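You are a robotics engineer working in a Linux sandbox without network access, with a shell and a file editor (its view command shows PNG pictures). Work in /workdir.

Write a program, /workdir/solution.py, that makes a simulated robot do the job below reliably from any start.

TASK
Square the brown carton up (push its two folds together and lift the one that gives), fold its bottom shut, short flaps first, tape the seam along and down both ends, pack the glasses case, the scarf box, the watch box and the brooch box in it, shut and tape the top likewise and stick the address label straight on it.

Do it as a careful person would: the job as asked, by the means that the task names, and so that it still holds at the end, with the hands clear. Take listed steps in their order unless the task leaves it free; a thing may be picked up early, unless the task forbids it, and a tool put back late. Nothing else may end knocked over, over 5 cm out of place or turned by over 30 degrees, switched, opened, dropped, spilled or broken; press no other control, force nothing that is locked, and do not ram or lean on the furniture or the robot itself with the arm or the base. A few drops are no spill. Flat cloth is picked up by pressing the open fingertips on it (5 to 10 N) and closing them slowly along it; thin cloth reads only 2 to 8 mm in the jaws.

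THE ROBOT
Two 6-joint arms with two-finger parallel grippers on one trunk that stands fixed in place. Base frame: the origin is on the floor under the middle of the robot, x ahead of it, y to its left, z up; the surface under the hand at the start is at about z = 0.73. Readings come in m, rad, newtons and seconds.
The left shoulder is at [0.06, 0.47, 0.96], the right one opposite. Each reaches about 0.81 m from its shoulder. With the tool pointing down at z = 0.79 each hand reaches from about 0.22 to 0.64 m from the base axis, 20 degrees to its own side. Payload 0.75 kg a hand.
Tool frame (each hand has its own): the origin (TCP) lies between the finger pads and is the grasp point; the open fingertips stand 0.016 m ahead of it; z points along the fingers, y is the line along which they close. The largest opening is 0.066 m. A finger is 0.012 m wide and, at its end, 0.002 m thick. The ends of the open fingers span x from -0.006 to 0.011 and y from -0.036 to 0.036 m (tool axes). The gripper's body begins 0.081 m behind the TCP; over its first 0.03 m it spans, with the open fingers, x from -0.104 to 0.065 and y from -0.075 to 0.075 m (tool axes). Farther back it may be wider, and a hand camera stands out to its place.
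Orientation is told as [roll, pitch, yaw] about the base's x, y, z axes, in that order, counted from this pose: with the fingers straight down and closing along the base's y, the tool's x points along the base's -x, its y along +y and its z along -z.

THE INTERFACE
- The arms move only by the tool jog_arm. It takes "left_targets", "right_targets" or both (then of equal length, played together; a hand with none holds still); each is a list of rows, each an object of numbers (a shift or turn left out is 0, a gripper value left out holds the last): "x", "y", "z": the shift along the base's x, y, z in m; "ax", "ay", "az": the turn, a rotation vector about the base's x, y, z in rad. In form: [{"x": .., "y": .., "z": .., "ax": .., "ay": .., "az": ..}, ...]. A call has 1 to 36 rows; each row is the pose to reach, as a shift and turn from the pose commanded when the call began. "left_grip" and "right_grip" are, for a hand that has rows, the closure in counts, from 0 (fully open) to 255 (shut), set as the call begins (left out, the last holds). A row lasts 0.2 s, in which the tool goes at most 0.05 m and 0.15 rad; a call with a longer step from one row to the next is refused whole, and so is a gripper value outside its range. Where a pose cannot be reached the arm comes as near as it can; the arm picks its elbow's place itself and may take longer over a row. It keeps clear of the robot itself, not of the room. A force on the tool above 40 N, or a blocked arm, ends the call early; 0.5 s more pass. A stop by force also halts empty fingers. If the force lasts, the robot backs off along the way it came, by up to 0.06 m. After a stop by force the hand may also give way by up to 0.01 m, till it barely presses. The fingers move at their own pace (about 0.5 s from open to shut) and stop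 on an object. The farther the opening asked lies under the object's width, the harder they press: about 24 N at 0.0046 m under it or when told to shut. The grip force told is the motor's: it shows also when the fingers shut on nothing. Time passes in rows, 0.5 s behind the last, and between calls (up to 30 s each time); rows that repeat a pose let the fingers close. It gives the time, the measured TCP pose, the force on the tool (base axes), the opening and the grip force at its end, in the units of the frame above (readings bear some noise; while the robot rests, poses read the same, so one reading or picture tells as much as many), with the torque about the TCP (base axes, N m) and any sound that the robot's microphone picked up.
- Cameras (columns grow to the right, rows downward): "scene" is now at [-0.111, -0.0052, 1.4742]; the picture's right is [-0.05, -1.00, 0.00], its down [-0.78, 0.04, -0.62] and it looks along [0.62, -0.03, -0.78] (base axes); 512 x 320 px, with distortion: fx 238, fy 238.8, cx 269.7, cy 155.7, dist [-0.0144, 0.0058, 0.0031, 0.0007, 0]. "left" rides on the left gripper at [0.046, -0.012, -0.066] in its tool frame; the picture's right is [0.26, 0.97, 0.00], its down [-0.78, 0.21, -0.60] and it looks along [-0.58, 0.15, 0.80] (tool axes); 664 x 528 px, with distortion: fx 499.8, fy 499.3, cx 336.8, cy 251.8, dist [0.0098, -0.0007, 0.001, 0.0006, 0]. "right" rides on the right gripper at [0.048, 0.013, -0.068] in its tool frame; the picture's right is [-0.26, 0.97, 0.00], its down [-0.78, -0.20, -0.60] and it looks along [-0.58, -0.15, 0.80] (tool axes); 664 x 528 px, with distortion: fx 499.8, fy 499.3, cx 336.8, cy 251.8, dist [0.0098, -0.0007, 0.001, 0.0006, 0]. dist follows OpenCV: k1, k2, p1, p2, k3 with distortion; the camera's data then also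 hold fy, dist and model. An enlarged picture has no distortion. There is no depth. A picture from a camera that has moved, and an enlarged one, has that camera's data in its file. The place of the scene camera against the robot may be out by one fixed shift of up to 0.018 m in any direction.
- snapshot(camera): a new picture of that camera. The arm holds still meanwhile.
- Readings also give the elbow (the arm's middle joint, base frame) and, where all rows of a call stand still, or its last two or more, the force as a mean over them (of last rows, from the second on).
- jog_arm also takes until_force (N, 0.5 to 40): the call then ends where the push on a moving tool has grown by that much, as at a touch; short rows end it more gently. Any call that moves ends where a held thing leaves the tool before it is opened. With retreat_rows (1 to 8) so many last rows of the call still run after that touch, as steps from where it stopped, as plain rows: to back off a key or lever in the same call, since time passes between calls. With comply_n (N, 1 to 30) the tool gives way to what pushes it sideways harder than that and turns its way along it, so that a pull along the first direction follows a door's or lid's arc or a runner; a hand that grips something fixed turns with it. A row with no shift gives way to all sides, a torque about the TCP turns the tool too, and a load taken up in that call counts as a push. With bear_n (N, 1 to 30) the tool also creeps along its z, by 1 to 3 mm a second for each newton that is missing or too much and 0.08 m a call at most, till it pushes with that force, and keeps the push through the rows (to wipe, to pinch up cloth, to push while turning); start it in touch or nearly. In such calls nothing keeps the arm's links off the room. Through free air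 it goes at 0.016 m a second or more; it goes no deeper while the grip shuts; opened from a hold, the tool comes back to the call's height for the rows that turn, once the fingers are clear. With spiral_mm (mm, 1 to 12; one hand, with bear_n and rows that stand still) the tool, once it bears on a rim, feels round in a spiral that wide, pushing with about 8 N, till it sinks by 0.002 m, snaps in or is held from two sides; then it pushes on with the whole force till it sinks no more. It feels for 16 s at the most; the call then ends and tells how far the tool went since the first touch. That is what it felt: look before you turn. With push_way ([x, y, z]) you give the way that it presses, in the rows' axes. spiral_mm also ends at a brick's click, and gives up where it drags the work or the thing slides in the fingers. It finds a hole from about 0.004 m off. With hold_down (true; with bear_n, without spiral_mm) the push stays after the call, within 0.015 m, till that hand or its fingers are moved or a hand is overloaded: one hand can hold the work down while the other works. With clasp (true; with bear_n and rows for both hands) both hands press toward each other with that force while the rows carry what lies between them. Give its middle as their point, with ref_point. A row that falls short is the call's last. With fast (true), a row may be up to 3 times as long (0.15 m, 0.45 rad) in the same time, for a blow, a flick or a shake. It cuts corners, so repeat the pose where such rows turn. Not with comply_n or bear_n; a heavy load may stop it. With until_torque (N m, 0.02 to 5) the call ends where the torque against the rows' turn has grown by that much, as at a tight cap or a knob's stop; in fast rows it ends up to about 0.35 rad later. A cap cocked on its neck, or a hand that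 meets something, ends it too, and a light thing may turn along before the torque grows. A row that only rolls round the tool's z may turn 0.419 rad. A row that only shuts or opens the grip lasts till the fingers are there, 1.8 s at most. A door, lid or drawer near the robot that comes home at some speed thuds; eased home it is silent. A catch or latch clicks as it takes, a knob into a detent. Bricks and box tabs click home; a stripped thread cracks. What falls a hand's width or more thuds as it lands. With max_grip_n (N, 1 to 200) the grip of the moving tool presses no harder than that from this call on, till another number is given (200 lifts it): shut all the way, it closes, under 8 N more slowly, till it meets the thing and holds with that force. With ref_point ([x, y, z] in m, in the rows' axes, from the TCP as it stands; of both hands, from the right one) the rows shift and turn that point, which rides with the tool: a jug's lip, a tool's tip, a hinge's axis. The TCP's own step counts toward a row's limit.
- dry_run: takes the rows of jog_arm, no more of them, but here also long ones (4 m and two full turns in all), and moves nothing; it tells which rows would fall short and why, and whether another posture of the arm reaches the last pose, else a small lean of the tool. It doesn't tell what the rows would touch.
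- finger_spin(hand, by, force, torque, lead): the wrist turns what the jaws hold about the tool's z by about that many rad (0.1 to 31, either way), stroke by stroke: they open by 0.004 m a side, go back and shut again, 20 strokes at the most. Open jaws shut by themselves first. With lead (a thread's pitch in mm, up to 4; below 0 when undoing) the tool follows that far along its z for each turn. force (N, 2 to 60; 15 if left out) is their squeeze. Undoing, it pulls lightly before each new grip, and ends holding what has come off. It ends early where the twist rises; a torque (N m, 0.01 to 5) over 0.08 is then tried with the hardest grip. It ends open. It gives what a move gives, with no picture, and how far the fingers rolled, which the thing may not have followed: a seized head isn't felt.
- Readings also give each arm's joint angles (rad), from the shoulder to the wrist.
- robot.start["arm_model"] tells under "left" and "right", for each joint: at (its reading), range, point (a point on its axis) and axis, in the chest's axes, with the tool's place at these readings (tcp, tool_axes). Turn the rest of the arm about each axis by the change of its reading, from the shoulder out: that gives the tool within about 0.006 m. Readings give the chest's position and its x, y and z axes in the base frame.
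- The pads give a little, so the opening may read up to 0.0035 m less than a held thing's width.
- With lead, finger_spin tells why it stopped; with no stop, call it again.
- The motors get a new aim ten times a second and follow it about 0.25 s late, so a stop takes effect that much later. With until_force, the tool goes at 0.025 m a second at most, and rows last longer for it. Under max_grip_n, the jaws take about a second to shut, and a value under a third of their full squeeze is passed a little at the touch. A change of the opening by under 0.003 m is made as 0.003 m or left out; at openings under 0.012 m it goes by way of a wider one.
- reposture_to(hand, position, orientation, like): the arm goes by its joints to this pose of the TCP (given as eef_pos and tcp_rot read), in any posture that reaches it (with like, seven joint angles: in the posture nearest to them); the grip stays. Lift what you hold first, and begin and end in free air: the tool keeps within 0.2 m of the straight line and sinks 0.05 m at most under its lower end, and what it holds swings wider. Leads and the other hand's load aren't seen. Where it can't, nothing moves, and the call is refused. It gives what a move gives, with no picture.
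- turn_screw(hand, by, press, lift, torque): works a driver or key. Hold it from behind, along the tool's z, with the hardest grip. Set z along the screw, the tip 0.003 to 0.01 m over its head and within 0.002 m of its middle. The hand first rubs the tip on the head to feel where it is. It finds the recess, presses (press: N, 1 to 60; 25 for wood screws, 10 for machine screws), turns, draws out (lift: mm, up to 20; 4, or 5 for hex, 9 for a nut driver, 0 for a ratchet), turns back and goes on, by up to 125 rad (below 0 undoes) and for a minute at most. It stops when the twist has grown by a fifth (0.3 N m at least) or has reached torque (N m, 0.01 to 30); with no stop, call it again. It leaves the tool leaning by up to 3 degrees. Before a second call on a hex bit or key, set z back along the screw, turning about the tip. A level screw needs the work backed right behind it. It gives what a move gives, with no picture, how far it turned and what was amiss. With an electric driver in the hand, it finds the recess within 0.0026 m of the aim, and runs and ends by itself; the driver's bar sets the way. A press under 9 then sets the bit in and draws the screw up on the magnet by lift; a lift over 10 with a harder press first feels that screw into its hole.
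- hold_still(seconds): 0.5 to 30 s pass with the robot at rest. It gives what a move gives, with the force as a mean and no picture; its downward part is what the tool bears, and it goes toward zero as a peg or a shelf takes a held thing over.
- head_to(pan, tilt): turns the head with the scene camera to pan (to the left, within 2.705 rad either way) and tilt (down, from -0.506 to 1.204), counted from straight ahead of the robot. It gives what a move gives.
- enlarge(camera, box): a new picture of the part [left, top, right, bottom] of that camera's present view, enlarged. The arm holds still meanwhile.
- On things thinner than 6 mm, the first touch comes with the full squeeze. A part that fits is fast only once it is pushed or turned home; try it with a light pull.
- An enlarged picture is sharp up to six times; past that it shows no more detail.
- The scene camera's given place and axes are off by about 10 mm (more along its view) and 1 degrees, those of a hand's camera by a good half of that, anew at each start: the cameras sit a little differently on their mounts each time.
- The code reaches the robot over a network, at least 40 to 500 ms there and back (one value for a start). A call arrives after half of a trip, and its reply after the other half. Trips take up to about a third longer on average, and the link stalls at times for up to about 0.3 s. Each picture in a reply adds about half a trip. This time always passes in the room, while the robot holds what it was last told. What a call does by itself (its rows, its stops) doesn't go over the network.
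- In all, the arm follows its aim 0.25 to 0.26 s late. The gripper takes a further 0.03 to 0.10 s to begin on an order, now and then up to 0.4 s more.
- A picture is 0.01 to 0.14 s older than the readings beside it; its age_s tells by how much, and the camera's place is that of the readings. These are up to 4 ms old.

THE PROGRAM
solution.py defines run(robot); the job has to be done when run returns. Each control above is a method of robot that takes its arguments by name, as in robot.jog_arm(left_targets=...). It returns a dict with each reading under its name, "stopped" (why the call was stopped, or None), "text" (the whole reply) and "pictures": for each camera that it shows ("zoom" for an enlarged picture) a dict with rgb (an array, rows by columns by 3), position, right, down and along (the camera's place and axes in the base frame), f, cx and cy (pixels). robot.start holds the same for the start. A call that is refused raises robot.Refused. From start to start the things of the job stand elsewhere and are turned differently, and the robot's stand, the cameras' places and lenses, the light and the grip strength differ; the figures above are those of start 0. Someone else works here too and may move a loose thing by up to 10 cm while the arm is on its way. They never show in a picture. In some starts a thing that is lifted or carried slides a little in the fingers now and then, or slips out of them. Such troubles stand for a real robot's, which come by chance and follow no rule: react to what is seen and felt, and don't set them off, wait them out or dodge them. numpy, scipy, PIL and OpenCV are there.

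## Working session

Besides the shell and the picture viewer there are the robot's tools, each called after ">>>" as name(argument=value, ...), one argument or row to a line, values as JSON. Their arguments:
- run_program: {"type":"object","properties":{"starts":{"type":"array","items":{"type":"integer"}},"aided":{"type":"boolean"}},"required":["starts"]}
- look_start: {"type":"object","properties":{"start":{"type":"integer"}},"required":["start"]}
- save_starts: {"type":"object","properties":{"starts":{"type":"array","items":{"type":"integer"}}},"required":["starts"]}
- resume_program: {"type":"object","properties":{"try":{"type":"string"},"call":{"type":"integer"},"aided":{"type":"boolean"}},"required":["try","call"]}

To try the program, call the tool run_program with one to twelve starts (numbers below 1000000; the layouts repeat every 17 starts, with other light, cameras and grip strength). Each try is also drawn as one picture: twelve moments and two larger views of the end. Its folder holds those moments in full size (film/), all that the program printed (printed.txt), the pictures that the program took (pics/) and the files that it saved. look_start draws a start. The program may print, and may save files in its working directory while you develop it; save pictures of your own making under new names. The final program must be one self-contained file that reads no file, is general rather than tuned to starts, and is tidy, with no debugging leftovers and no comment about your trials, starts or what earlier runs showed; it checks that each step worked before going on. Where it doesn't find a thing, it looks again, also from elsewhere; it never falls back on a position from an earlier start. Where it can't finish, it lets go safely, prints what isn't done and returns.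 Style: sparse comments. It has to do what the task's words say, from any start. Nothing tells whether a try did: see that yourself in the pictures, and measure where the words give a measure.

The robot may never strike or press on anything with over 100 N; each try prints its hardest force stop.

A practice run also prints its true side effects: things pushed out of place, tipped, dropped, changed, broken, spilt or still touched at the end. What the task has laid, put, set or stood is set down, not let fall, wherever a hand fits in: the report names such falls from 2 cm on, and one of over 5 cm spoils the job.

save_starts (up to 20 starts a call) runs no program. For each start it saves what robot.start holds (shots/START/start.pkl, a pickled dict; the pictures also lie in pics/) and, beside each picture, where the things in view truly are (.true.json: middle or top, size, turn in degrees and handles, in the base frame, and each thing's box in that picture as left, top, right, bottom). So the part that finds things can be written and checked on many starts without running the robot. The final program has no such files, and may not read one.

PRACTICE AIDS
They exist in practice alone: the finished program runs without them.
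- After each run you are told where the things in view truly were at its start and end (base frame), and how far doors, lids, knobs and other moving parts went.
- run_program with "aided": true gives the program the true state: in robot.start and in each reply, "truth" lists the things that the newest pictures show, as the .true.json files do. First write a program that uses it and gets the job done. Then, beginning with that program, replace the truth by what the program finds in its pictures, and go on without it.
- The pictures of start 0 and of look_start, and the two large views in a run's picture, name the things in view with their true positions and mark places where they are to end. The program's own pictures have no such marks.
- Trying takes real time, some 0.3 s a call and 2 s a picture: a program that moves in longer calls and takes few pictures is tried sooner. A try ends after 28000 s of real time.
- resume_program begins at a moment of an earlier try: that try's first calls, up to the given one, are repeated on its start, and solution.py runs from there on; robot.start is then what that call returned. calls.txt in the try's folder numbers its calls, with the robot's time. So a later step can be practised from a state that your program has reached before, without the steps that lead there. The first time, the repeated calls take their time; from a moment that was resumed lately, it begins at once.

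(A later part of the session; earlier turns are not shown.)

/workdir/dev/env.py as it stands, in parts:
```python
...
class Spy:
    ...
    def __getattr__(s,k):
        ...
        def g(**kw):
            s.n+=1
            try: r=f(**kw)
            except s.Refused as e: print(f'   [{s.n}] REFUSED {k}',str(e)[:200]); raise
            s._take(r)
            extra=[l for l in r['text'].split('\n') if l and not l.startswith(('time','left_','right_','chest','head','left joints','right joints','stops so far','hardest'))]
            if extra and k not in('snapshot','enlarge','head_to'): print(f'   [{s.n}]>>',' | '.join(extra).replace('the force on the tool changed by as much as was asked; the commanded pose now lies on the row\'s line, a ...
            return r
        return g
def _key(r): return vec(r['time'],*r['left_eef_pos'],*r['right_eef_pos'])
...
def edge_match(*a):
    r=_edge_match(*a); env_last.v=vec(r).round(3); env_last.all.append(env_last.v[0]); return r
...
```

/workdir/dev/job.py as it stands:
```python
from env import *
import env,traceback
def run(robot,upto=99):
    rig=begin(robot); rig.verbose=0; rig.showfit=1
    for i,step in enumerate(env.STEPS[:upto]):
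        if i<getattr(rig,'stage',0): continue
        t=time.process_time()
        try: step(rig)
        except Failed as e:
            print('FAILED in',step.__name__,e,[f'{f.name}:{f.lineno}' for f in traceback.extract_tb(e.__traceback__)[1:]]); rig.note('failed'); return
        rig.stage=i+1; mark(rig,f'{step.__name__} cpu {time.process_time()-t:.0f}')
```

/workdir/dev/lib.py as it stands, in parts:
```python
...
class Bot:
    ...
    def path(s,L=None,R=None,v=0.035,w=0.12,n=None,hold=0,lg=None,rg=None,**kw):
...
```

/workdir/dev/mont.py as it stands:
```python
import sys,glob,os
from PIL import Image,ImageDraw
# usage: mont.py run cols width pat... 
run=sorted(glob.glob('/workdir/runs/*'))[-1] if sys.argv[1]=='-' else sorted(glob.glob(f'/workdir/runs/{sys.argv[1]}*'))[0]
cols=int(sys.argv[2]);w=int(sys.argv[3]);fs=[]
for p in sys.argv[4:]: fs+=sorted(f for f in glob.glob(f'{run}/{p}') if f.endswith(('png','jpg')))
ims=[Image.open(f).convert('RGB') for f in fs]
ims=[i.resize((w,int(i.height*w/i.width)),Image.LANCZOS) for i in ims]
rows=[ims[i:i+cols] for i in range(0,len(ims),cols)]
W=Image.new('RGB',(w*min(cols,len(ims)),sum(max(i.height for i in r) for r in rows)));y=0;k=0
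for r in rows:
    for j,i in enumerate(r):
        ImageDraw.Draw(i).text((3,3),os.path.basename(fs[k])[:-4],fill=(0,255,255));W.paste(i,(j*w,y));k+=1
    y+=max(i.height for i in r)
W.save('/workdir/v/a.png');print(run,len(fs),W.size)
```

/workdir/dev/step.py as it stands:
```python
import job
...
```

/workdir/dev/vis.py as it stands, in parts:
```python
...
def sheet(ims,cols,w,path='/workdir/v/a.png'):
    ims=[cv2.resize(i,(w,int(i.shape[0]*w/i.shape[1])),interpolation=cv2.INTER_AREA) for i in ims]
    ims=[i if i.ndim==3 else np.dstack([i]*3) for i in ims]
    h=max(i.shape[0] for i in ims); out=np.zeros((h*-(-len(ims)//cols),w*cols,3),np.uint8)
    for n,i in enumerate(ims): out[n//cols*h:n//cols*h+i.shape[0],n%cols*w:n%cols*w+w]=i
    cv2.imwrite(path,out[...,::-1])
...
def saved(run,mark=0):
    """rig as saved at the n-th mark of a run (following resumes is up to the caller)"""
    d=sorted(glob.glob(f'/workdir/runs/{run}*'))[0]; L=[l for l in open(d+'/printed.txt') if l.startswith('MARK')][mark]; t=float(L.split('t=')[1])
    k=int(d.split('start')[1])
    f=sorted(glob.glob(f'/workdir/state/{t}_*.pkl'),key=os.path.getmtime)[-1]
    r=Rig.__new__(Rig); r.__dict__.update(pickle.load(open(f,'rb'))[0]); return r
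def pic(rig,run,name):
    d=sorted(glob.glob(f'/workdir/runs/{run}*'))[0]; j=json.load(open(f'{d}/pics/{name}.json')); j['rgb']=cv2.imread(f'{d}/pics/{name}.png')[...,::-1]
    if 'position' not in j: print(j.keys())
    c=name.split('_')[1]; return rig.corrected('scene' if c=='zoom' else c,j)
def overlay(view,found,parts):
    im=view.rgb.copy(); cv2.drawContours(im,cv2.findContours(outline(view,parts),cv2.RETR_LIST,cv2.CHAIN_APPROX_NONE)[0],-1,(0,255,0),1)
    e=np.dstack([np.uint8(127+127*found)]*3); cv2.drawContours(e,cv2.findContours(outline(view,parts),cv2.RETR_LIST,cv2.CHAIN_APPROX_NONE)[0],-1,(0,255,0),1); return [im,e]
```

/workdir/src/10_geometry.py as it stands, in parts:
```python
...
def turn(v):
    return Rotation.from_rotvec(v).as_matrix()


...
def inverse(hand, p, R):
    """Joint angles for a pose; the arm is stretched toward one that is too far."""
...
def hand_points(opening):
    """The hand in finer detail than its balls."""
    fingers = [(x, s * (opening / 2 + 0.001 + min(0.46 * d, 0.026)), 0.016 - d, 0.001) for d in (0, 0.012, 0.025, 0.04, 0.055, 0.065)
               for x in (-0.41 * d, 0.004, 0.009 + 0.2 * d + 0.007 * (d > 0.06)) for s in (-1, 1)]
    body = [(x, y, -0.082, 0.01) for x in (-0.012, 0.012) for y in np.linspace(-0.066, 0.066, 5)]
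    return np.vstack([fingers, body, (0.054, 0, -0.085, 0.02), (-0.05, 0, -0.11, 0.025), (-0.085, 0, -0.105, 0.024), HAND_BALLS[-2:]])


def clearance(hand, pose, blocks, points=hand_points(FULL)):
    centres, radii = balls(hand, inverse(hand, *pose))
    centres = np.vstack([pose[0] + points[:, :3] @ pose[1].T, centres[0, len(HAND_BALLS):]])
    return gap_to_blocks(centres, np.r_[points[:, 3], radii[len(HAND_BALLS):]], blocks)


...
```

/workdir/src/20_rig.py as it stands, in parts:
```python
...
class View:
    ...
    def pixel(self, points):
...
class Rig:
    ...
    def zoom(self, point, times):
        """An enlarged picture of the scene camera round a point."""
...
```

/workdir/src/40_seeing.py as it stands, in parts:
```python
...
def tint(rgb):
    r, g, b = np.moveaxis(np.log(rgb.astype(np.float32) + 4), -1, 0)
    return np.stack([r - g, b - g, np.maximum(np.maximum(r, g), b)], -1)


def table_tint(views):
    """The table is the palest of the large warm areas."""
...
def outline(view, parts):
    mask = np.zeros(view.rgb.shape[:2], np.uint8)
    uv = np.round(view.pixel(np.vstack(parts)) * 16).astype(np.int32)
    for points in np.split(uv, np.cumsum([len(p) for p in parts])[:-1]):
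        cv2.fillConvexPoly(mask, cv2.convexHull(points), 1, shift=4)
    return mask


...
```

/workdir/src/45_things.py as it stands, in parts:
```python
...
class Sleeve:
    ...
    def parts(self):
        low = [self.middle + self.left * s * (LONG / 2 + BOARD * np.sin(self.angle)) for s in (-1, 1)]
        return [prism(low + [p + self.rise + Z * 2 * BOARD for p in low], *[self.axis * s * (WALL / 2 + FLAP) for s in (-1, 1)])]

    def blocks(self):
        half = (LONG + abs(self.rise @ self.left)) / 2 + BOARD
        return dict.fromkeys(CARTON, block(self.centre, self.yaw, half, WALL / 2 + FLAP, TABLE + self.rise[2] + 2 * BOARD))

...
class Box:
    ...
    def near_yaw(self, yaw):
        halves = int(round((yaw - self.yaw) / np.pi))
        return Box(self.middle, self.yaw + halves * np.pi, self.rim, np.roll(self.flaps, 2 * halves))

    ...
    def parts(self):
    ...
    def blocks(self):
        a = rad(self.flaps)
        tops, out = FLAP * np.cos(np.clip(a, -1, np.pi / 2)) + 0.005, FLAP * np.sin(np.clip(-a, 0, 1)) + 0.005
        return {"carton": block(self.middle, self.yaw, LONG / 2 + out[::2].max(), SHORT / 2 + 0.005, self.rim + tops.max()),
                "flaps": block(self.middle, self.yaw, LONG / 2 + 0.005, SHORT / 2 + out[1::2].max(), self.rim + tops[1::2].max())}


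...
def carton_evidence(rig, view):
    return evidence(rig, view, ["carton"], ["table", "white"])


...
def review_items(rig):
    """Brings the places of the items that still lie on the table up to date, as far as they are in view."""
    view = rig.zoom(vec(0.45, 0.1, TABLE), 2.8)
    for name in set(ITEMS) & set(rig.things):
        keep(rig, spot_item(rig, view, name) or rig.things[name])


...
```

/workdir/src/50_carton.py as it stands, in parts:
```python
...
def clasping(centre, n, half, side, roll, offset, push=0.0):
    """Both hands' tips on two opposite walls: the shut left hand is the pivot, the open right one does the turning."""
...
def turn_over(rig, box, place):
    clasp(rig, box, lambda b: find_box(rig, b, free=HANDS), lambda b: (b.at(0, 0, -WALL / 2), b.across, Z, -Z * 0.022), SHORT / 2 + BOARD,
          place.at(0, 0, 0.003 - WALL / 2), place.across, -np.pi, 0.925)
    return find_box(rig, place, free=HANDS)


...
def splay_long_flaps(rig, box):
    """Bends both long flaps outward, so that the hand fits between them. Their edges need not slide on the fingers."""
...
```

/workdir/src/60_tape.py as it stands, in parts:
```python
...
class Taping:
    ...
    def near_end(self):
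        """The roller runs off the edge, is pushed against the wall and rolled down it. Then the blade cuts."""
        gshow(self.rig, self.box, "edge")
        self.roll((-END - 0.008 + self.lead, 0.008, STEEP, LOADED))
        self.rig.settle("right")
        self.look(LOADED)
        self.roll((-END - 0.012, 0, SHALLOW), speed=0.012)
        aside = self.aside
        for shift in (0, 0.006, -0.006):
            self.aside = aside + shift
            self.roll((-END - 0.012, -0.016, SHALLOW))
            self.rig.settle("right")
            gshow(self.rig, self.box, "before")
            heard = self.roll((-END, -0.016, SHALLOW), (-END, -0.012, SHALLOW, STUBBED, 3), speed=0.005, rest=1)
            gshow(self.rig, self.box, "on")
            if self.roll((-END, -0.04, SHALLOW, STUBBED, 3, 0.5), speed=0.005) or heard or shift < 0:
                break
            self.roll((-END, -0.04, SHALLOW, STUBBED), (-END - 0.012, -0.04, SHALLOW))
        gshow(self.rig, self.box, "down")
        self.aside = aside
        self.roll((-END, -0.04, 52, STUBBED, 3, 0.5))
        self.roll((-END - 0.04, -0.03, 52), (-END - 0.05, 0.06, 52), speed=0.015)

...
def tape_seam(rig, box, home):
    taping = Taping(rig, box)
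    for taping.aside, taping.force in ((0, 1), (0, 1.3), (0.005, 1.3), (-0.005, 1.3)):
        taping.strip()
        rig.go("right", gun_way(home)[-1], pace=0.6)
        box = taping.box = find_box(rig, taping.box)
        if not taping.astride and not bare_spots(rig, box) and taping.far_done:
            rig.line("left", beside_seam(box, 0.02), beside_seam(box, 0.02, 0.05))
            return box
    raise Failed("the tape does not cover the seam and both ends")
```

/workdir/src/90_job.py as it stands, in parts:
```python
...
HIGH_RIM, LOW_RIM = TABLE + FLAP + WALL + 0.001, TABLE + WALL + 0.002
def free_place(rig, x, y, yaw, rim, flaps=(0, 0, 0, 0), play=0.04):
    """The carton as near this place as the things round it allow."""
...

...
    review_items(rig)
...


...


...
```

```bash
cd /workdir
python - <<'E'
s=open('src/60_tape.py').read()
s=s.replace("(-0.005, 1.3))[:1]","(-0.005, 1.3))").replace("STUBBED, 3.5","STUBBED, 3")
open('src/60_tape.py','w').write(s)
s=open('src/90_job.py').read()
s=s.replace('''STEPS = [take_stock, square_up, stand, bottom_shorts, longs, gun, tape]''','''def turn_up(rig):
    review_items(rig)
    turn_over(rig, rig.things["carton"].near_yaw(0), free_place(rig, 0.42, -0.21, -5, LOW_RIM))


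def splay(rig):
    splay_long_flaps(rig, rig.things["carton"])


STEPS = [take_stock, square_up, stand, bottom_shorts, longs, gun, tape, turn_up, splay]''')
open('src/90_job.py','w').write(s)
open('dev/step.py','w').write('import job\ndef run(robot): job.run(robot,9)\n')
E
```

```text
(no output)
```

>>> resume_program(
  try="082_start1",
  call=217,
  aided=true,
)

```text
start 1: the program ran to its end; ended at 482 s after 14 calls; force stops 1, the hardest at 40 N; side effects: none; picture: runs/084_start1/film.png
truly, at the start (base frame, m): brown carton middle [0.437, -0.145, 0.732], turned -90.0 degrees; glasses case middle [0.403, 0.105, 0.748], turned -89.0 degrees; brown carton inside top [0.392, -0.145, 0.818], turned -90.0 degrees; scarf box middle [0.487, 0.105, 0.745], turned -92.0 degrees; watch box middle [0.303, 0.233, 0.75], turned -132.0 degrees; brooch box middle [0.282, 0.145, 0.744], turned -100.0 degrees; address label middle [0.6, 0.115, 0.805], turned -90.0 degrees; brown carton back bottom flap middle [0.343, -0.315, 0.742], turned to 0.0 degrees (shut 90.0, open 0.0); brown carton back wall middle [0.437, -0.315, 0.742], turned to 178.0 degrees (shut 90.0, open 0.0); brown carton front bottom flap middle [0.343, -0.145, 0.732], turned to 0.0 degrees (shut 90.0, open 0.0); brown carton left bottom flap middle [0.347, -0.11, 0.739], turned to 0.0 degrees (shut 90.0, open 0.0); brown carton left wall middle [0.437, -0.11, 0.739], turned to 2.0 degrees (shut 90.0, open 0.0); brown carton back top flap middle [0.531, -0.315, 0.742], turned to 0.0 degrees (shut 90.0, open 0.0); brown carton front top flap middle [0.531, -0.145, 0.732], turned to 0.0 degrees (shut 90.0, open 0.0); brown carton left top flap middle [0.527, -0.11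, 0.739], turned to 0.0 degrees (shut 90.0, open 0.0); red tape gun middle [0.451, -0.566, 0.759], turned 10.0 degrees
truly, at the end (base frame, m): brown carton middle [0.4, -0.297, 0.782], turned 176.0 degrees; glasses case middle [0.403, 0.105, 0.748], turned -89.0 degrees; scarf box middle [0.487, 0.105, 0.745], turned -92.0 degrees; watch box middle [0.303, 0.233, 0.75], turned -132.0 degrees; brooch box middle [0.282, 0.145, 0.744], turned -100.0 degrees; address label middle [0.6, 0.115, 0.805], turned -90.0 degrees; brown carton back wall middle [0.417, -0.124, 0.782], turned to 87.9 degrees (shut 90.0, open 0.0); brown carton back top flap middle [0.417, -0.124, 0.876], turned to -0.6 degrees (shut 90.0, open 0.0); brown carton front top flap middle [0.4, -0.296, 0.876], turned to 0.9 degrees (shut 90.0, open 0.0); brown carton front bottom flap middle [0.403, -0.254, 0.732], turned to 90.2 degrees (shut 90.0, open 0.0); brown carton back bottom flap middle [0.414, -0.167, 0.732], turned to 90.2 degrees (shut 90.0, open 0.0); brown carton left bottom flap middle [0.487, -0.214, 0.736], turned to 90.0 degrees (shut 90.0, open 0.0); brown carton right bottom flap middle [0.33, -0.207, 0.736], turned to 90.0 degrees (shut 90.0, open 0.0); brown carton left wall middle [0.53, -0.218, 0.782], turned to 92.1 degrees (shut 90.0, open 0.0); brown carton left top flap middle [0.53, -0.218, 0.872], turned to 0.0 degrees (shut 90.0, open 0.0); brown carton right wall middle [0.287, -0.203, 0.782], turned to 92.1 degrees (shut 90.0, open 0.0)
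truly, parts that move: brown carton back bottom flap turns from 90 (shut) to 0 (open) degrees: 0 at the start, 0 to 90.3 on the way, 90.2 at the end; brown carton back wall turns from 90 (shut) to 0 (open) degrees: 178 at the start, 87.9 to 178 on the way, 87.9 at the end; brown carton front bottom flap turns from 90 (shut) to 0 (open) degrees: 0 at the start, 0 to 90.3 on the way, 90.2 at the end; brown carton left bottom flap turns from 90 (shut) to 0 (open) degrees: 0 at the start, 0 to 90.1 on the way, 90 at the end; brown carton left wall turns from 90 (shut) to 0 (open) degrees: 2 at the start, 2 to 92.1 on the way, 92.1 at the end; brown carton back top flap turns from 90 (shut) to 0 (open) degrees: 0 at the start, -0.6 to 0 on the way, -0.6 at the end; brown carton front top flap turns from 90 (shut) to 0 (open) degrees: 0 at the start, 0 to 1.3 on the way, 0.9 at the end; brown carton left top flap turns from 90 (shut) to 0 (open) degrees: 0 at the start, 0 to 0 on the way, 0 at the end
resumed, mismatch 0.2
   fit [ 0.412 -0.176] -23 [90. 90. 90. 90.] [0.941 0.786]
clasped: c=[ 0.414 -0.182  0.866] long=[-0.93  0.37 -0.  ] up=[-0. -0. -1.] wall 92 B 90 90 90 90 T ? ? 1 -0
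turned: c=[ 0.416 -0.207  0.932] long=[ 0.99 -0.09 -0.05] up=[ 0.04 -0.11  0.99] wall 92 B 90 ? 90 90 T 0 ? 1 -0
down: c=[ 0.414 -0.208  0.794] long=[ 1.   -0.09 -0.02] up=[ 0.01 -0.11  0.99] wall 92 B 90 90 90 90 T 0 ? 1 -0
   [230]>> stopped in row 4 (left hand): the force on the tool passed its limit at 40 N (the readings are from after the stop); the commanded pose is now the measured one
FAILED in turn_up stopped in row 4 (left hand): the force on the tool passed its limit at 40 N (the readings are from after the stop); the commanded pose is now the measured one ['turn_up:47', 'turn_over:217', 'clasp:201', 'lead:144', 'follow:137']
failed: c=[ 0.409 -0.21   0.782] long=[ 1.   -0.08 -0.  ] up=[0. 0. 1.] wall 92 B 90 90 90 90 T 0 ? 1 -1
```

```bash
cd /workdir && python dev/mont.py 084_start1 4 480 $(ls runs/084_start1/pics | grep png | tail -4 | sed 's/^/pics\//'); python - <<'E'
import sys; sys.path.insert(0,'/workdir/dev')
from vis import *
r=saved('082_start1',0); b=r.things['carton'].near_yaw(0); pl=free_place(r,.42,-.21,-5,LOW_RIM); print(pl.middle)
n=pl.across
for ang in (0,-np.pi/2,-np.pi):
  H=clasping(pl.at(0,0,0.003-WALL/2),n,SHORT/2+BOARD,Z,turn(n*ang),-Z*.022)
  for h in HANDS:
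    p,R=H[h]; pts=p+hand_points(.06)[:,:3]@R.T; k=np.argmin(pts[:,2]-hand_points(.06)[:,3])
    print(ang,h,p,R[:,2],R[:,0],'low',(pts[k,2]-hand_points(.06)[k,3]).round(3),hand_points(.06)[k],inverse(h,p,R).round(2), [(k,round(clearance(h,H[h],[v]),3)) for k,v in r.blocks.items() if clearance(h,H[h],[v])<.03 and k not in CARTON])
E
```

```text
/workdir/runs/084_start1 4 (1920, 300)
[ 0.42 -0.21  0.  ]
0 left [ 0.428 -0.106  0.77 ] [ 0.051 -0.986 -0.156] [-0.34   0.13  -0.931] low 0.713 [ 0.054  0.    -0.085  0.02 ] [ 0.81  1.22  1.1   2.13  0.86 -2.12] [('table', np.float64(-0.017)), ('glasses case', np.float64(-0.014)), ('scarf box', np.float64(0.008))]
0 right [ 0.411 -0.316  0.762] [ 0.086  0.981 -0.174] [0.015 0.173 0.985] low 0.672 [-0.085  0.    -0.105  0.024] [-0.12  0.93  2.01  1.5   1.41  0.2 ] [('table', np.float64(-0.058)), ('roll', np.float64(-0.01)), ("roll's sides", np.float64(0.003)), ('handle', np.float64(0.023))]
-1.5707963267948966 left [ 0.45  -0.108  0.792] [ 0.051 -0.986 -0.156] [-0.34   0.13  -0.931] low 0.735 [ 0.054  0.    -0.085  0.02 ] [ 0.79  1.22  1.02  2.03  0.83 -2.01] [('table', np.float64(0.005)), ('glasses case', np.float64(0.01)), ('scarf box', np.float64(0.016))]
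-1.5707963267948966 right [ 0.437 -0.316  0.785] [ 0.087  0.996 -0.   ] [-0.996  0.087 -0.   ] low 0.709 [-0.012 -0.066 -0.082  0.01 ] [-0.13  0.99  1.88  1.53  1.58 -1.3 ] [('table', np.float64(-0.021)), ('roll', np.float64(-0.036)), ("roll's sides", np.float64(-0.023)), ('handle', np.float64(0.013))]
-3.141592653589793 left [ 0.428 -0.106  0.814] [ 0.051 -0.986 -0.156] [-0.34   0.13  -0.931] low 0.757 [ 0.054  0.    -0.085  0.02 ] [ 0.81  1.1   1.18  2.1   0.84 -2.08] [('table', np.float64(0.027)), ('glasses case', np.float64(0.03))]
-3.141592653589793 right [ 0.411 -0.314  0.815] [ 0.086  0.981 -0.174] [-0.015 -0.173 -0.985] low 0.756 [ 0.054  0.    -0.085  0.02 ] [-0.12  0.76  2.09  1.49  1.41 -2.85] [('table', np.float64(0.026)), ('roll', np.float64(0.027))]
```

View /workdir/v/a.png

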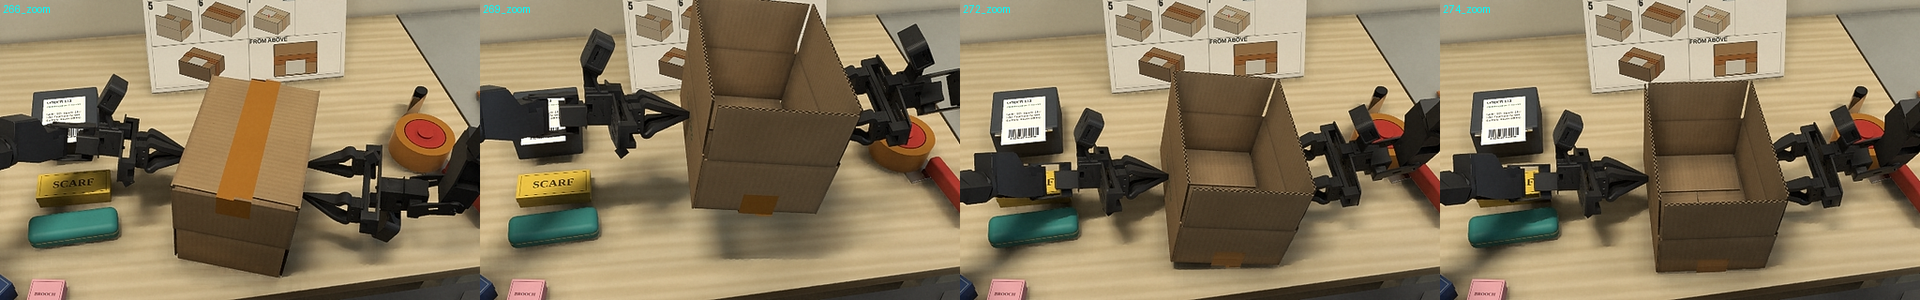

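```bash
cd /workdir && sed -i 's/rig.verbose=0; rig.showfit=1/rig.verbose=VERBOSE; rig.showfit=1/; s/^def run/VERBOSE=0\ndef run/' dev/job.py && printf 'import job\ndef run(robot):\n    job.VERBOSE=1; job.run(robot,9)\n' > dev/step.py && python - <<'E'
s=open('/workdir/dev/env.py').read()
s=s.replace("            return r\n        return g","            if r.get('stopped') and 'left_force' in r: print('     F',r['left_force'],r['right_force'],'qL',r['left_joint angles'],'qR',r['right_joint angles'])\n            return r\n        return g")
open('/workdir/dev/env.py','w').write(s)
E
```

```text
(no output)
```

>>> resume_program(
  try="083_start7",
  call=219,
  aided=true,
)

```text
start 7: the program ran to its end; ended at 508 s after 49 calls; force stops 0; side effects: none; picture: runs/085_start7/film.png
truly, at the start (base frame, m): glasses case middle [0.357, 0.092, 0.748], turned -89.0 degrees; brown carton inside top [0.258, -0.192, 0.818], turned -76.0 degrees; scarf box middle [0.433, 0.111, 0.745], turned -85.0 degrees; watch box middle [0.274, 0.158, 0.75], turned 4.0 degrees; brooch box middle [0.34, 0.301, 0.744], turned -82.0 degrees; address label middle [0.531, 0.078, 0.805], turned -76.0 degrees; brown carton left top flap middle [0.38, -0.126, 0.739], turned to 0.0 degrees (shut 90.0, open 0.0); brown carton front top flap middle [0.392, -0.159, 0.732], turned to 0.0 degrees (shut 90.0, open 0.0); brown carton left wall middle [0.293, -0.148, 0.739], turned to 2.0 degrees (shut 90.0, open 0.0); label feeder middle [0.556, 0.084, 0.767], turned -76.0 degrees; phone bridge middle [0.467, 0.295, 0.747], turned -90.0 degrees; brown carton back top flap middle [0.433, -0.324, 0.742], turned to 0.0 degrees (shut 90.0, open 0.0); brown carton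 left bottom flap middle [0.205, -0.169, 0.739], turned to 0.0 degrees (shut 90.0, open 0.0); brown carton back wall middle [0.342, -0.347, 0.742], turned to 178.0 degrees (shut 90.0, open 0.0); brown carton front bottom flap middle [0.21, -0.204, 0.732], turned to 0.0 degrees (shut 90.0, open 0.0); light bar middle [0.467, 0.359, 0.752], turned 0.0 degrees
truly, at the end (base frame, m): brown carton middle [0.404, -0.288, 0.782], turned 177.0 degrees; glasses case middle [0.363, 0.098, 0.748], turned -84.0 degrees; scarf box middle [0.433, 0.111, 0.745], turned -85.0 degrees; watch box middle [0.274, 0.158, 0.75], turned 4.0 degrees; brooch box middle [0.34, 0.301, 0.744], turned -82.0 degrees; address label middle [0.531, 0.078, 0.805], turned -76.0 degrees; battery pack middle [0.292, 0.49, 0.753], turned -86.0 degrees; side rail middle [0.467, 0.512, 0.747], turned -90.0 degrees; side rail middle [0.467, 0.462, 0.747], turned -90.0 degrees; purple turntable middle [0.282, 0.655, 0.739], turned -90.0 degrees; light bar middle [0.467, 0.411, 0.752], turned 0.0 degrees; red tape gun middle [0.426, -0.511, 0.759], turned 21.0 degrees; bar rest middle [0.467, 0.4, 0.736], turned -90.0 degrees; light bar middle [0.467, 0.359, 0.752], turned 0.0 degrees; orange t-shirt middle [0.49, -0.809, 0.76], its own corners (two of the hem, then the upper outer ends) [[0.503, -0.843, 0.737], [0.507, -0.816, 0.731], [0.575, -0.751, 0.731], [0.389, -0.837, 0.731]], the middle of its top edge [0.472, -0.765, 0.732], 21% lying open; brown carton front top flap middle [0.402, -0.321, 0.861], turned to -49.3 degrees (shut 90.0, open 0.0)
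truly, parts that move: brown carton left top flap turns from 90 (shut) to 0 (open) degrees: 0 at the start, 0 to 0.6 on the way, 0.5 at the end; brown carton front top flap turns from 90 (shut) to 0 (open) degrees: 0 at the start, -84 to 2.9 on the way, -49.3 at the end; brown carton left wall turns from 90 (shut) to 0 (open) degrees: 2 at the start, 2 to 89.5 on the way, 89.4 at the end; brown carton back top flap turns from 90 (shut) to 0 (open) degrees: 0 at the start, -87.9 to 0.5 on the way, -51.6 at the end; brown carton left bottom flap turns from 90 (shut) to 0 (open) degrees: 0 at the start, 0 to 90.4 on the way, 89.9 at the end; brown carton back wall turns from 90 (shut) to 0 (open) degrees: 178 at the start, 90.5 to 178 on the way, 90.6 at the end; brown carton front bottom flap turns from 90 (shut) to 0 (open) degrees: 0 at the start, 0 to 90.3 on the way, 90.1 at the end; brown carton back bottom flap turns from 90 (shut) to 0 (open) degrees: 90.3 at the start, 90.2 to 90.3 on the way, 90.2 at the end
resumed, mismatch 0.2
   fit [ 0.412 -0.173] -24 [90. 90. 90. 90.] [0.958 0.83 ]
clasped: c=[ 0.412 -0.175  0.866] long=[-0.91  0.42 -0.  ] up=[-0. -0. -1.] wall 90 B 90 ? 90 90 T 1 ? 1 0
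[225] l p=[ 0.453 -0.078 0.851] e=[33 21 -3] er=[0 0 4] F=[-1 12 2] w=0.0
[225] r p=[ 0.37 -0.27  0.843] e=[ 3 -6 -2] er=[ 0 0 -1] F=[-6 -8 2] w=0.06
turned: c=[ 0.417 -0.208  0.932] long=[ 1.   -0.1  -0.01] up=[ 0.   -0.07  1.  ] wall 89 B 90 90 90 90 T ? ? 1 0
[228] l p=[ 0.427 -0.106 0.951] e=[23 15 -6] er=[1 0 2] F=[ 5 1 -3] w=0.0
[228] r p=[ 0.413 -0.315 0.952] e=[ 7 -12 -3] er=[-0 1 -2] F=[ 4 -8 -4] w=0.06
down: c=[ 0.416 -0.208  0.794] long=[ 1.  -0.1 -0. ] up=[-0.   -0.07  1.  ] wall 90 B 90 90 90 90 T 1 ? 1 0
[230] l p=[ 0.426 -0.107 0.813] e=[21 15 -6] er=[1 0 2] F=[-4 13 2] w=0.0
[230] r p=[ 0.412 -0.314 0.813] e=[ 6 -12 -3] er=[-0 0 -2] F=[-3 -7 3] w=0.06
   fit [ 0.415 -0.208] -5 [0. 0. 0. 0.] [0.974 0.816]
MARK turn_up cpu 1 call 234 t=421.4
   fit [ 0.415 -0.209] -4 [0. 1. 0. 1.] [0.966 0.742]
splayed: c=[ 0.408 -0.206  0.782] long=[ 1.   -0.05  0.  ] up=[-0.  0.  1.] wall ? B 90 ? 90 90 T 0 0 -81 -82
[241] l p=[ 0.427 -0.029 0.845] e=[ 0 -2 7] er=[-1 -0 0] F=[-0 -2 6] w=0.0451
[241] r p=[ 0.405 -0.386 0.849] e=[1 4 3] er=[ 0 -0 1] F=[-2 -0 7] w=0.0451
   fit [ 0.416 -0.207] -3 [  0.  -5.   0. -49.] [0.882 0.736]
   fit [ 0.416 -0.205] -3 [  0.  -4.   0. -51.] [0.883 0.644]
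splayed: c=[ 0.408 -0.205  0.782] long=[ 1.   -0.05 -0.  ] up=[0. 0. 1.] wall 89 B ? ? 90 90 T 0 0 -83 -82
[252] l p=[ 0.424 -0.022 0.845] e=[2 1 8] er=[-1 -0 1] F=[ 1 -0 5] w=0.0451
[252] r p=[ 0.409 -0.385 0.847] e=[1 1 1] er=[ 0 -0 0] F=[ 0 -0 5] w=0.0451
   fit [ 0.415 -0.205] -3 [  0.  -5.   0. -50.] [0.886 0.738]
   fit [ 0.416 -0.204] -3 [  0.  -5.   0. -53.] [0.88 0.64]
splayed: c=[ 0.408 -0.202  0.782] long=[ 1.   -0.05 -0.  ] up=[ 0. -0.  1.] wall 89 B ? ? 90 90 T 0 0 -83 -86
[263] l p=[ 0.422 -0.021 0.84 ] e=[0 1 2] er=[-1 0 0] F=[-0 -1 6] w=0.0451
[263] r p=[ 0.409 -0.383 0.846] e=[-0 1 1] er=[-0 -0 0] F=[-1 -1 6] w=0.0451
   fit [ 0.414 -0.201] -2 [  0. -36.   0. -50.] [0.875 0.712]
MARK splay cpu 2 call 268 t=508.1
```

```bash
cd /workdir && ls runs/085_start7/pics | grep png | tail -12 | tr '\n' ' '; cat > dev/t16.py <<'E'
from vis import *
r=saved('085_start7',0); names=[os.path.basename(f)[:-4] for f in sorted(glob.glob('/workdir/runs/085_start7/pics/*zoom.png'))][-7:]
ims=[]
for n in (names[0],names[-1]):
    v=pic(r,'085_start7',n); f=carton_evidence(r,v)
    for fl in (-50,-5):
        b=Box((.408,-.205),rad(-3),LOW_RIM,(0,fl,0,-50)); print(n,fl,(f*outline(v,b.parts())).sum(),edge_match(v,f,b.parts()))
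    ims+=overlay(v,f,Box((.408,-.205),rad(-3),LOW_RIM,(0,-50,0,-50)).parts())
sheet(ims,4,480)
E
python dev/t16.py
```

```text
266_zoom.png 268_zoom.png 271_zoom.png 275_zoom.png 280_zoom.png 285_zoom.png 287_zoom.png 292_zoom.png 297_zoom.png 299_zoom.png 304_zoom.png 309_zoom.png 285_zoom -50 36033.57 (np.float64(0.8343087131248744), np.float64(0.7558209211858535))
285_zoom -5 36912.76 (np.float64(0.8375088824625329), np.float64(0.7397369565559866))
309_zoom -50 35852.344 (np.float64(0.8064737655007211), np.float64(0.7315736300775842))
309_zoom -5 36224.875 (np.float64(0.8259797195342882), np.float64(0.7550475558722602))
```

View /workdir/v/a.png

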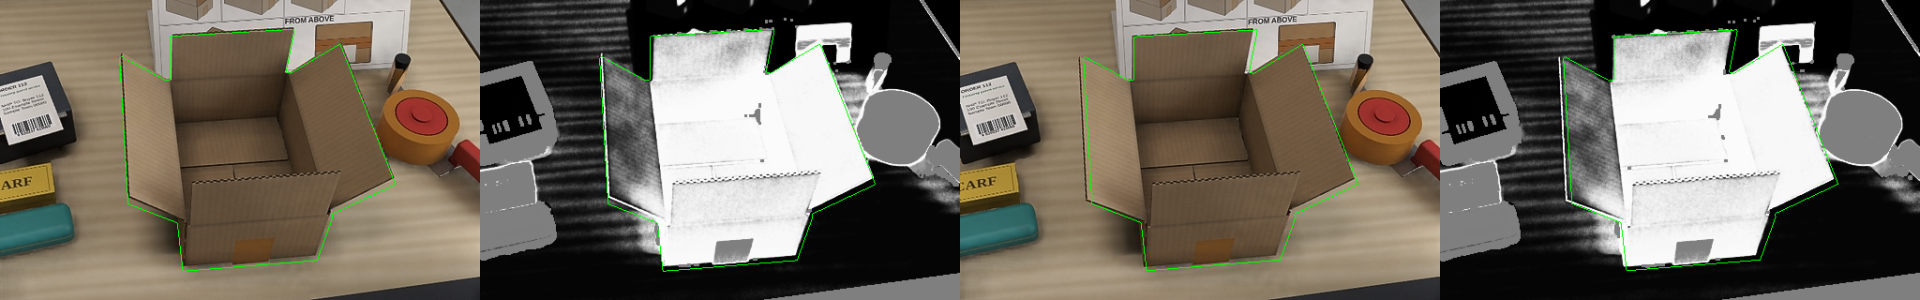

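>>> resume_program(
  try="082_start1",
  call=217,
  aided=true,
)

```text
start 1: the program ran to its end; ended at 518 s after 27 calls; force stops 0; side effects: none; picture: runs/086_start1/film.png
truly, at the start (base frame, m): brown carton middle [0.437, -0.145, 0.732], turned -90.0 degrees; glasses case middle [0.403, 0.105, 0.748], turned -89.0 degrees; brown carton inside top [0.392, -0.145, 0.818], turned -90.0 degrees; scarf box middle [0.487, 0.105, 0.745], turned -92.0 degrees; watch box middle [0.303, 0.233, 0.75], turned -132.0 degrees; brooch box middle [0.282, 0.145, 0.744], turned -100.0 degrees; address label middle [0.6, 0.115, 0.805], turned -90.0 degrees; brown carton back bottom flap middle [0.343, -0.315, 0.742], turned to 0.0 degrees (shut 90.0, open 0.0); brown carton back wall middle [0.437, -0.315, 0.742], turned to 178.0 degrees (shut 90.0, open 0.0); brown carton front bottom flap middle [0.343, -0.145, 0.732], turned to 0.0 degrees (shut 90.0, open 0.0); brown carton left bottom flap middle [0.347, -0.11, 0.739], turned to 0.0 degrees (shut 90.0, open 0.0); brown carton left wall middle [0.437, -0.11, 0.739], turned to 2.0 degrees (shut 90.0, open 0.0); brown carton back top flap middle [0.531, -0.315, 0.742], turned to 0.0 degrees (shut 90.0, open 0.0); brown carton front top flap middle [0.531, -0.145, 0.732], turned to 0.0 degrees (shut 90.0, open 0.0); brown carton left top flap middle [0.527, -0.11, 0.739], turned to 0.0 degrees (shut 90.0, open 0.0); red tape gun middle [0.451, -0.566, 0.759], turned 10.0 degrees
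truly, at the end (base frame, m): brown carton middle [0.403, -0.297, 0.782], turned 176.0 degrees; glasses case middle [0.403, 0.105, 0.748], turned -89.0 degrees; scarf box middle [0.487, 0.105, 0.745], turned -92.0 degrees; watch box middle [0.303, 0.233, 0.75], turned -132.0 degrees; brooch box middle [0.282, 0.145, 0.744], turned -100.0 degrees; address label middle [0.6, 0.115, 0.805], turned -90.0 degrees; battery pack middle [0.342, 0.49, 0.753], turned -86.0 degrees; purple turntable middle [0.332, 0.655, 0.739], turned -90.0 degrees; red tape gun middle [0.463, -0.554, 0.759], turned 10.0 degrees; side rail middle [0.517, 0.512, 0.747], turned -90.0 degrees; side rail middle [0.517, 0.462, 0.747], turned -90.0 degrees; light bar middle [0.517, 0.411, 0.752], turned 0.0 degrees; bar rest middle [0.517, 0.4, 0.736], turned -90.0 degrees; light bar middle [0.517, 0.359, 0.752], turned 0.0 degrees; brown carton front top flap middle [0.401, -0.329, 0.861], turned to -49.7 degrees (shut 90.0, open 0.0); orange t-shirt middle [0.54, -0.809, 0.76], its own corners (two of the hem, then the upper outer ends) [[0.554, -0.843, 0.737], [0.557, -0.816, 0.731], [0.625, -0.751, 0.731], [0.439, -0.837, 0.731]], the middle of its top edge [0.522, -0.765, 0.732], 21% lying open
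truly, parts that move: brown carton back bottom flap turns from 90 (shut) to 0 (open) degrees: 0 at the start, 0 to 90.3 on the way, 90.2 at the end; brown carton back wall turns from 90 (shut) to 0 (open) degrees: 178 at the start, 87.9 to 178 on the way, 87.9 at the end; brown carton front bottom flap turns from 90 (shut) to 0 (open) degrees: 0 at the start, 0 to 90.2 on the way, 90.1 at the end; brown carton left bottom flap turns from 90 (shut) to 0 (open) degrees: 0 at the start, 0 to 90 on the way, 89.9 at the end; brown carton left wall turns from 90 (shut) to 0 (open) degrees: 2 at the start, 2 to 92.1 on the way, 92.1 at the end; brown carton back top flap turns from 90 (shut) to 0 (open) degrees: 0 at the start, -82.6 to 0 on the way, -48 at the end; brown carton front top flap turns from 90 (shut) to 0 (open) degrees: 0 at the start, -85.1 to 1.3 on the way, -49.7 at the end; brown carton left top flap turns from 90 (shut) to 0 (open) degrees: 0 at the start, 0 to 0 on the way, 0 at the end
resumed, mismatch 0.2
   fit [ 0.412 -0.176] -22 [90. 90. 90. 90.] [0.94  0.788]
clasped: c=[ 0.413 -0.181  0.867] long=[-0.93  0.37 -0.  ] up=[ 0.  0. -1.] wall 92 B 90 90 90 90 T ? ? 1 -0
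[223] l p=[ 0.443 -0.082 0.85 ] e=[26 18 -3] er=[1 0 3] F=[-4 12 2] w=0.0
[223] r p=[ 0.372 -0.276 0.844] e=[ 3 -9 -1] er=[ 0 0 -2] F=[-6 -8 4] w=0.0598
turned: c=[ 0.422 -0.21   0.932] long=[ 0.99 -0.11 -0.01] up=[-0.   -0.08  1.  ] wall 92 B 90 ? 90 90 T 0 ? 1 -0
[226] l p=[ 0.428 -0.107 0.953] e=[24 14 -3] er=[1 0 2] F=[ 6 2 -3] w=0.0
[226] r p=[ 0.412 -0.312 0.953] e=[ 6 -10 -2] er=[-0 0 -2] F=[ 5 -6 -3] w=0.0598
down: c=[ 0.42  -0.21   0.792] long=[ 1.  -0.1 -0. ] up=[-0.01 -0.08  1.  ] wall 92 B 90 90 90 90 T 0 ? 1 -0
[228] l p=[ 0.424 -0.107 0.814] e=[19 15 -4] er=[0 1 2] F=[-3 10 2] w=0.0
[228] r p=[ 0.411 -0.314 0.814] e=[ 5 -12 -2] er=[-0 0 -2] F=[-3 -7 2] w=0.0598
   fit [ 0.413 -0.209] -5 [0. 0. 0. 0.] [0.96  0.845]
MARK turn_up cpu 1 call 232 t=483.3
   fit [ 0.413 -0.21 ] -5 [0. 2. 0. 2.] [0.952 0.786]
splayed: c=[ 0.412 -0.211  0.782] long=[ 1.   -0.07 -0.  ] up=[ 0. -0.  1.] wall ? B 90 90 90 90 T 0 0 -84 -80
[239] l p=[ 0.422 -0.032 0.846] e=[-3 -4 8] er=[-1 -0 -0] F=[-0 -1 7] w=0.0454
[239] r p=[ 0.4  -0.386 0.846] e=[-1 5 1] er=[ 1 0 -0] F=[2 2 6] w=0.0454
   fit [ 0.409 -0.208] -4 [  0. -43.   0. -51.] [0.926 0.766]
MARK splay cpu 1 call 244 t=517.8
```

```bash
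cd /workdir
cat > dev/t16.py <<'E'
from vis import *
ims=[]
for run,c in (('085_start7',(.415,-.205,-3)),('086_start1',(.409,-.208,-4))):
    r=saved(run,0); n=[os.path.basename(f)[:-4] for f in sorted(glob.glob(f'/workdir/runs/{run}/pics/*zoom.png'))][-1]
    v=pic(r,run,n); t=(tint(cv2.GaussianBlur(v.rgb,(0,0),.7))-r.table_tint['scene']).astype(np.float32); b=Box(c,rad(c[2]),LOW_RIM)
    print(run,r.table_tint['scene'])
    for name,p in (('left flap',b.at(0,.12,.028)),('left flap n',b.at(-.08,.12,.028)),('left flap f',b.at(.08,.12,.028)),('right flap',b.at(0,-.12,.028)),('far flap',b.at(.12,0,.04)),('near wall',b.at(-.123,.05,-.04)),
                   ('table l',b.at(.1,.21,-.103)),('table l2',b.at(-.14,.2,-.103)),('table shade',b.at(-.11,.105,-.103)),('table r',b.at(-.12,-.22,-.103)),('table shade r',b.at(.15,-.2,-.103))):
        u,w=v.pixel(p).astype(int); q=t[w-6:w+7,u-6:u+7].reshape(-1,3); print(f'  {name:14s}',q.mean(0),q.std(0))
    for k,(a,lo,hi) in enumerate(((t[...,0],-.05,.15),(-t[...,1],-.05,.2),(t[...,0]+.45*t[...,1],-.04,.08))):
        ims.append(np.uint8(np.clip((a-lo)/(hi-lo),0,1)*255))
sheet(ims,3,560)
E
python dev/t16.py
```

```text
085_start7 [ 0.106 -0.181  5.136]
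  left flap      [ 0.046 -0.045 -0.055] [0.005 0.008 0.018]
  left flap n    [ 0.058 -0.056 -0.144] [0.008 0.006 0.029]
  left flap f    [ 0.052 -0.056 -0.092] [0.004 0.007 0.018]
  right flap     [ 0.12  -0.129 -0.366] [0.005 0.007 0.012]
  far flap       [ 0.091 -0.069 -0.434] [0.006 0.007 0.012]
  near wall      [ 0.111 -0.11  -0.541] [0.008 0.011 0.013]
  table l        [ 0.028 -0.039 -0.261] [0.01  0.01  0.093]
  table l2       [-0.008  0.018 -0.001] [0.006 0.009 0.02 ]
  table shade    [ 0.028 -0.025 -0.509] [0.007 0.013 0.234]
  table r        [-0.015  0.018  0.025] [0.006 0.01  0.021]
  table shade r  [ 0.118 -0.128 -0.366] [0.005 0.008 0.01 ]
086_start1 [ 0.118 -0.277  5.318]
  left flap      [ 0.061 -0.04  -0.235] [0.005 0.007 0.012]
  left flap n    [ 0.074 -0.055 -0.245] [0.006 0.008 0.012]
  left flap f    [ 0.069 -0.055 -0.236] [0.005 0.008 0.012]
  right flap     [ 0.095 -0.106 -0.25 ] [0.005 0.007 0.009]
  far flap       [ 0.115 -0.101 -0.66 ] [0.007 0.012 0.014]
  near wall      [ 0.102 -0.101 -1.059] [0.015 0.019 0.03 ]
  table l        [ 0.005 -0.014 -0.023] [0.007 0.013 0.02 ]
  table l2       [-0.003  0.01   0.011] [0.006 0.012 0.021]
  table shade    [ 0.007 -0.019 -0.209] [0.006 0.008 0.079]
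  table r        [-0.002 -0.004 -0.13 ] [0.007 0.013 0.017]
  table shade r  [ 0.095 -0.106 -0.253] [0.004 0.008 0.01 ]
```

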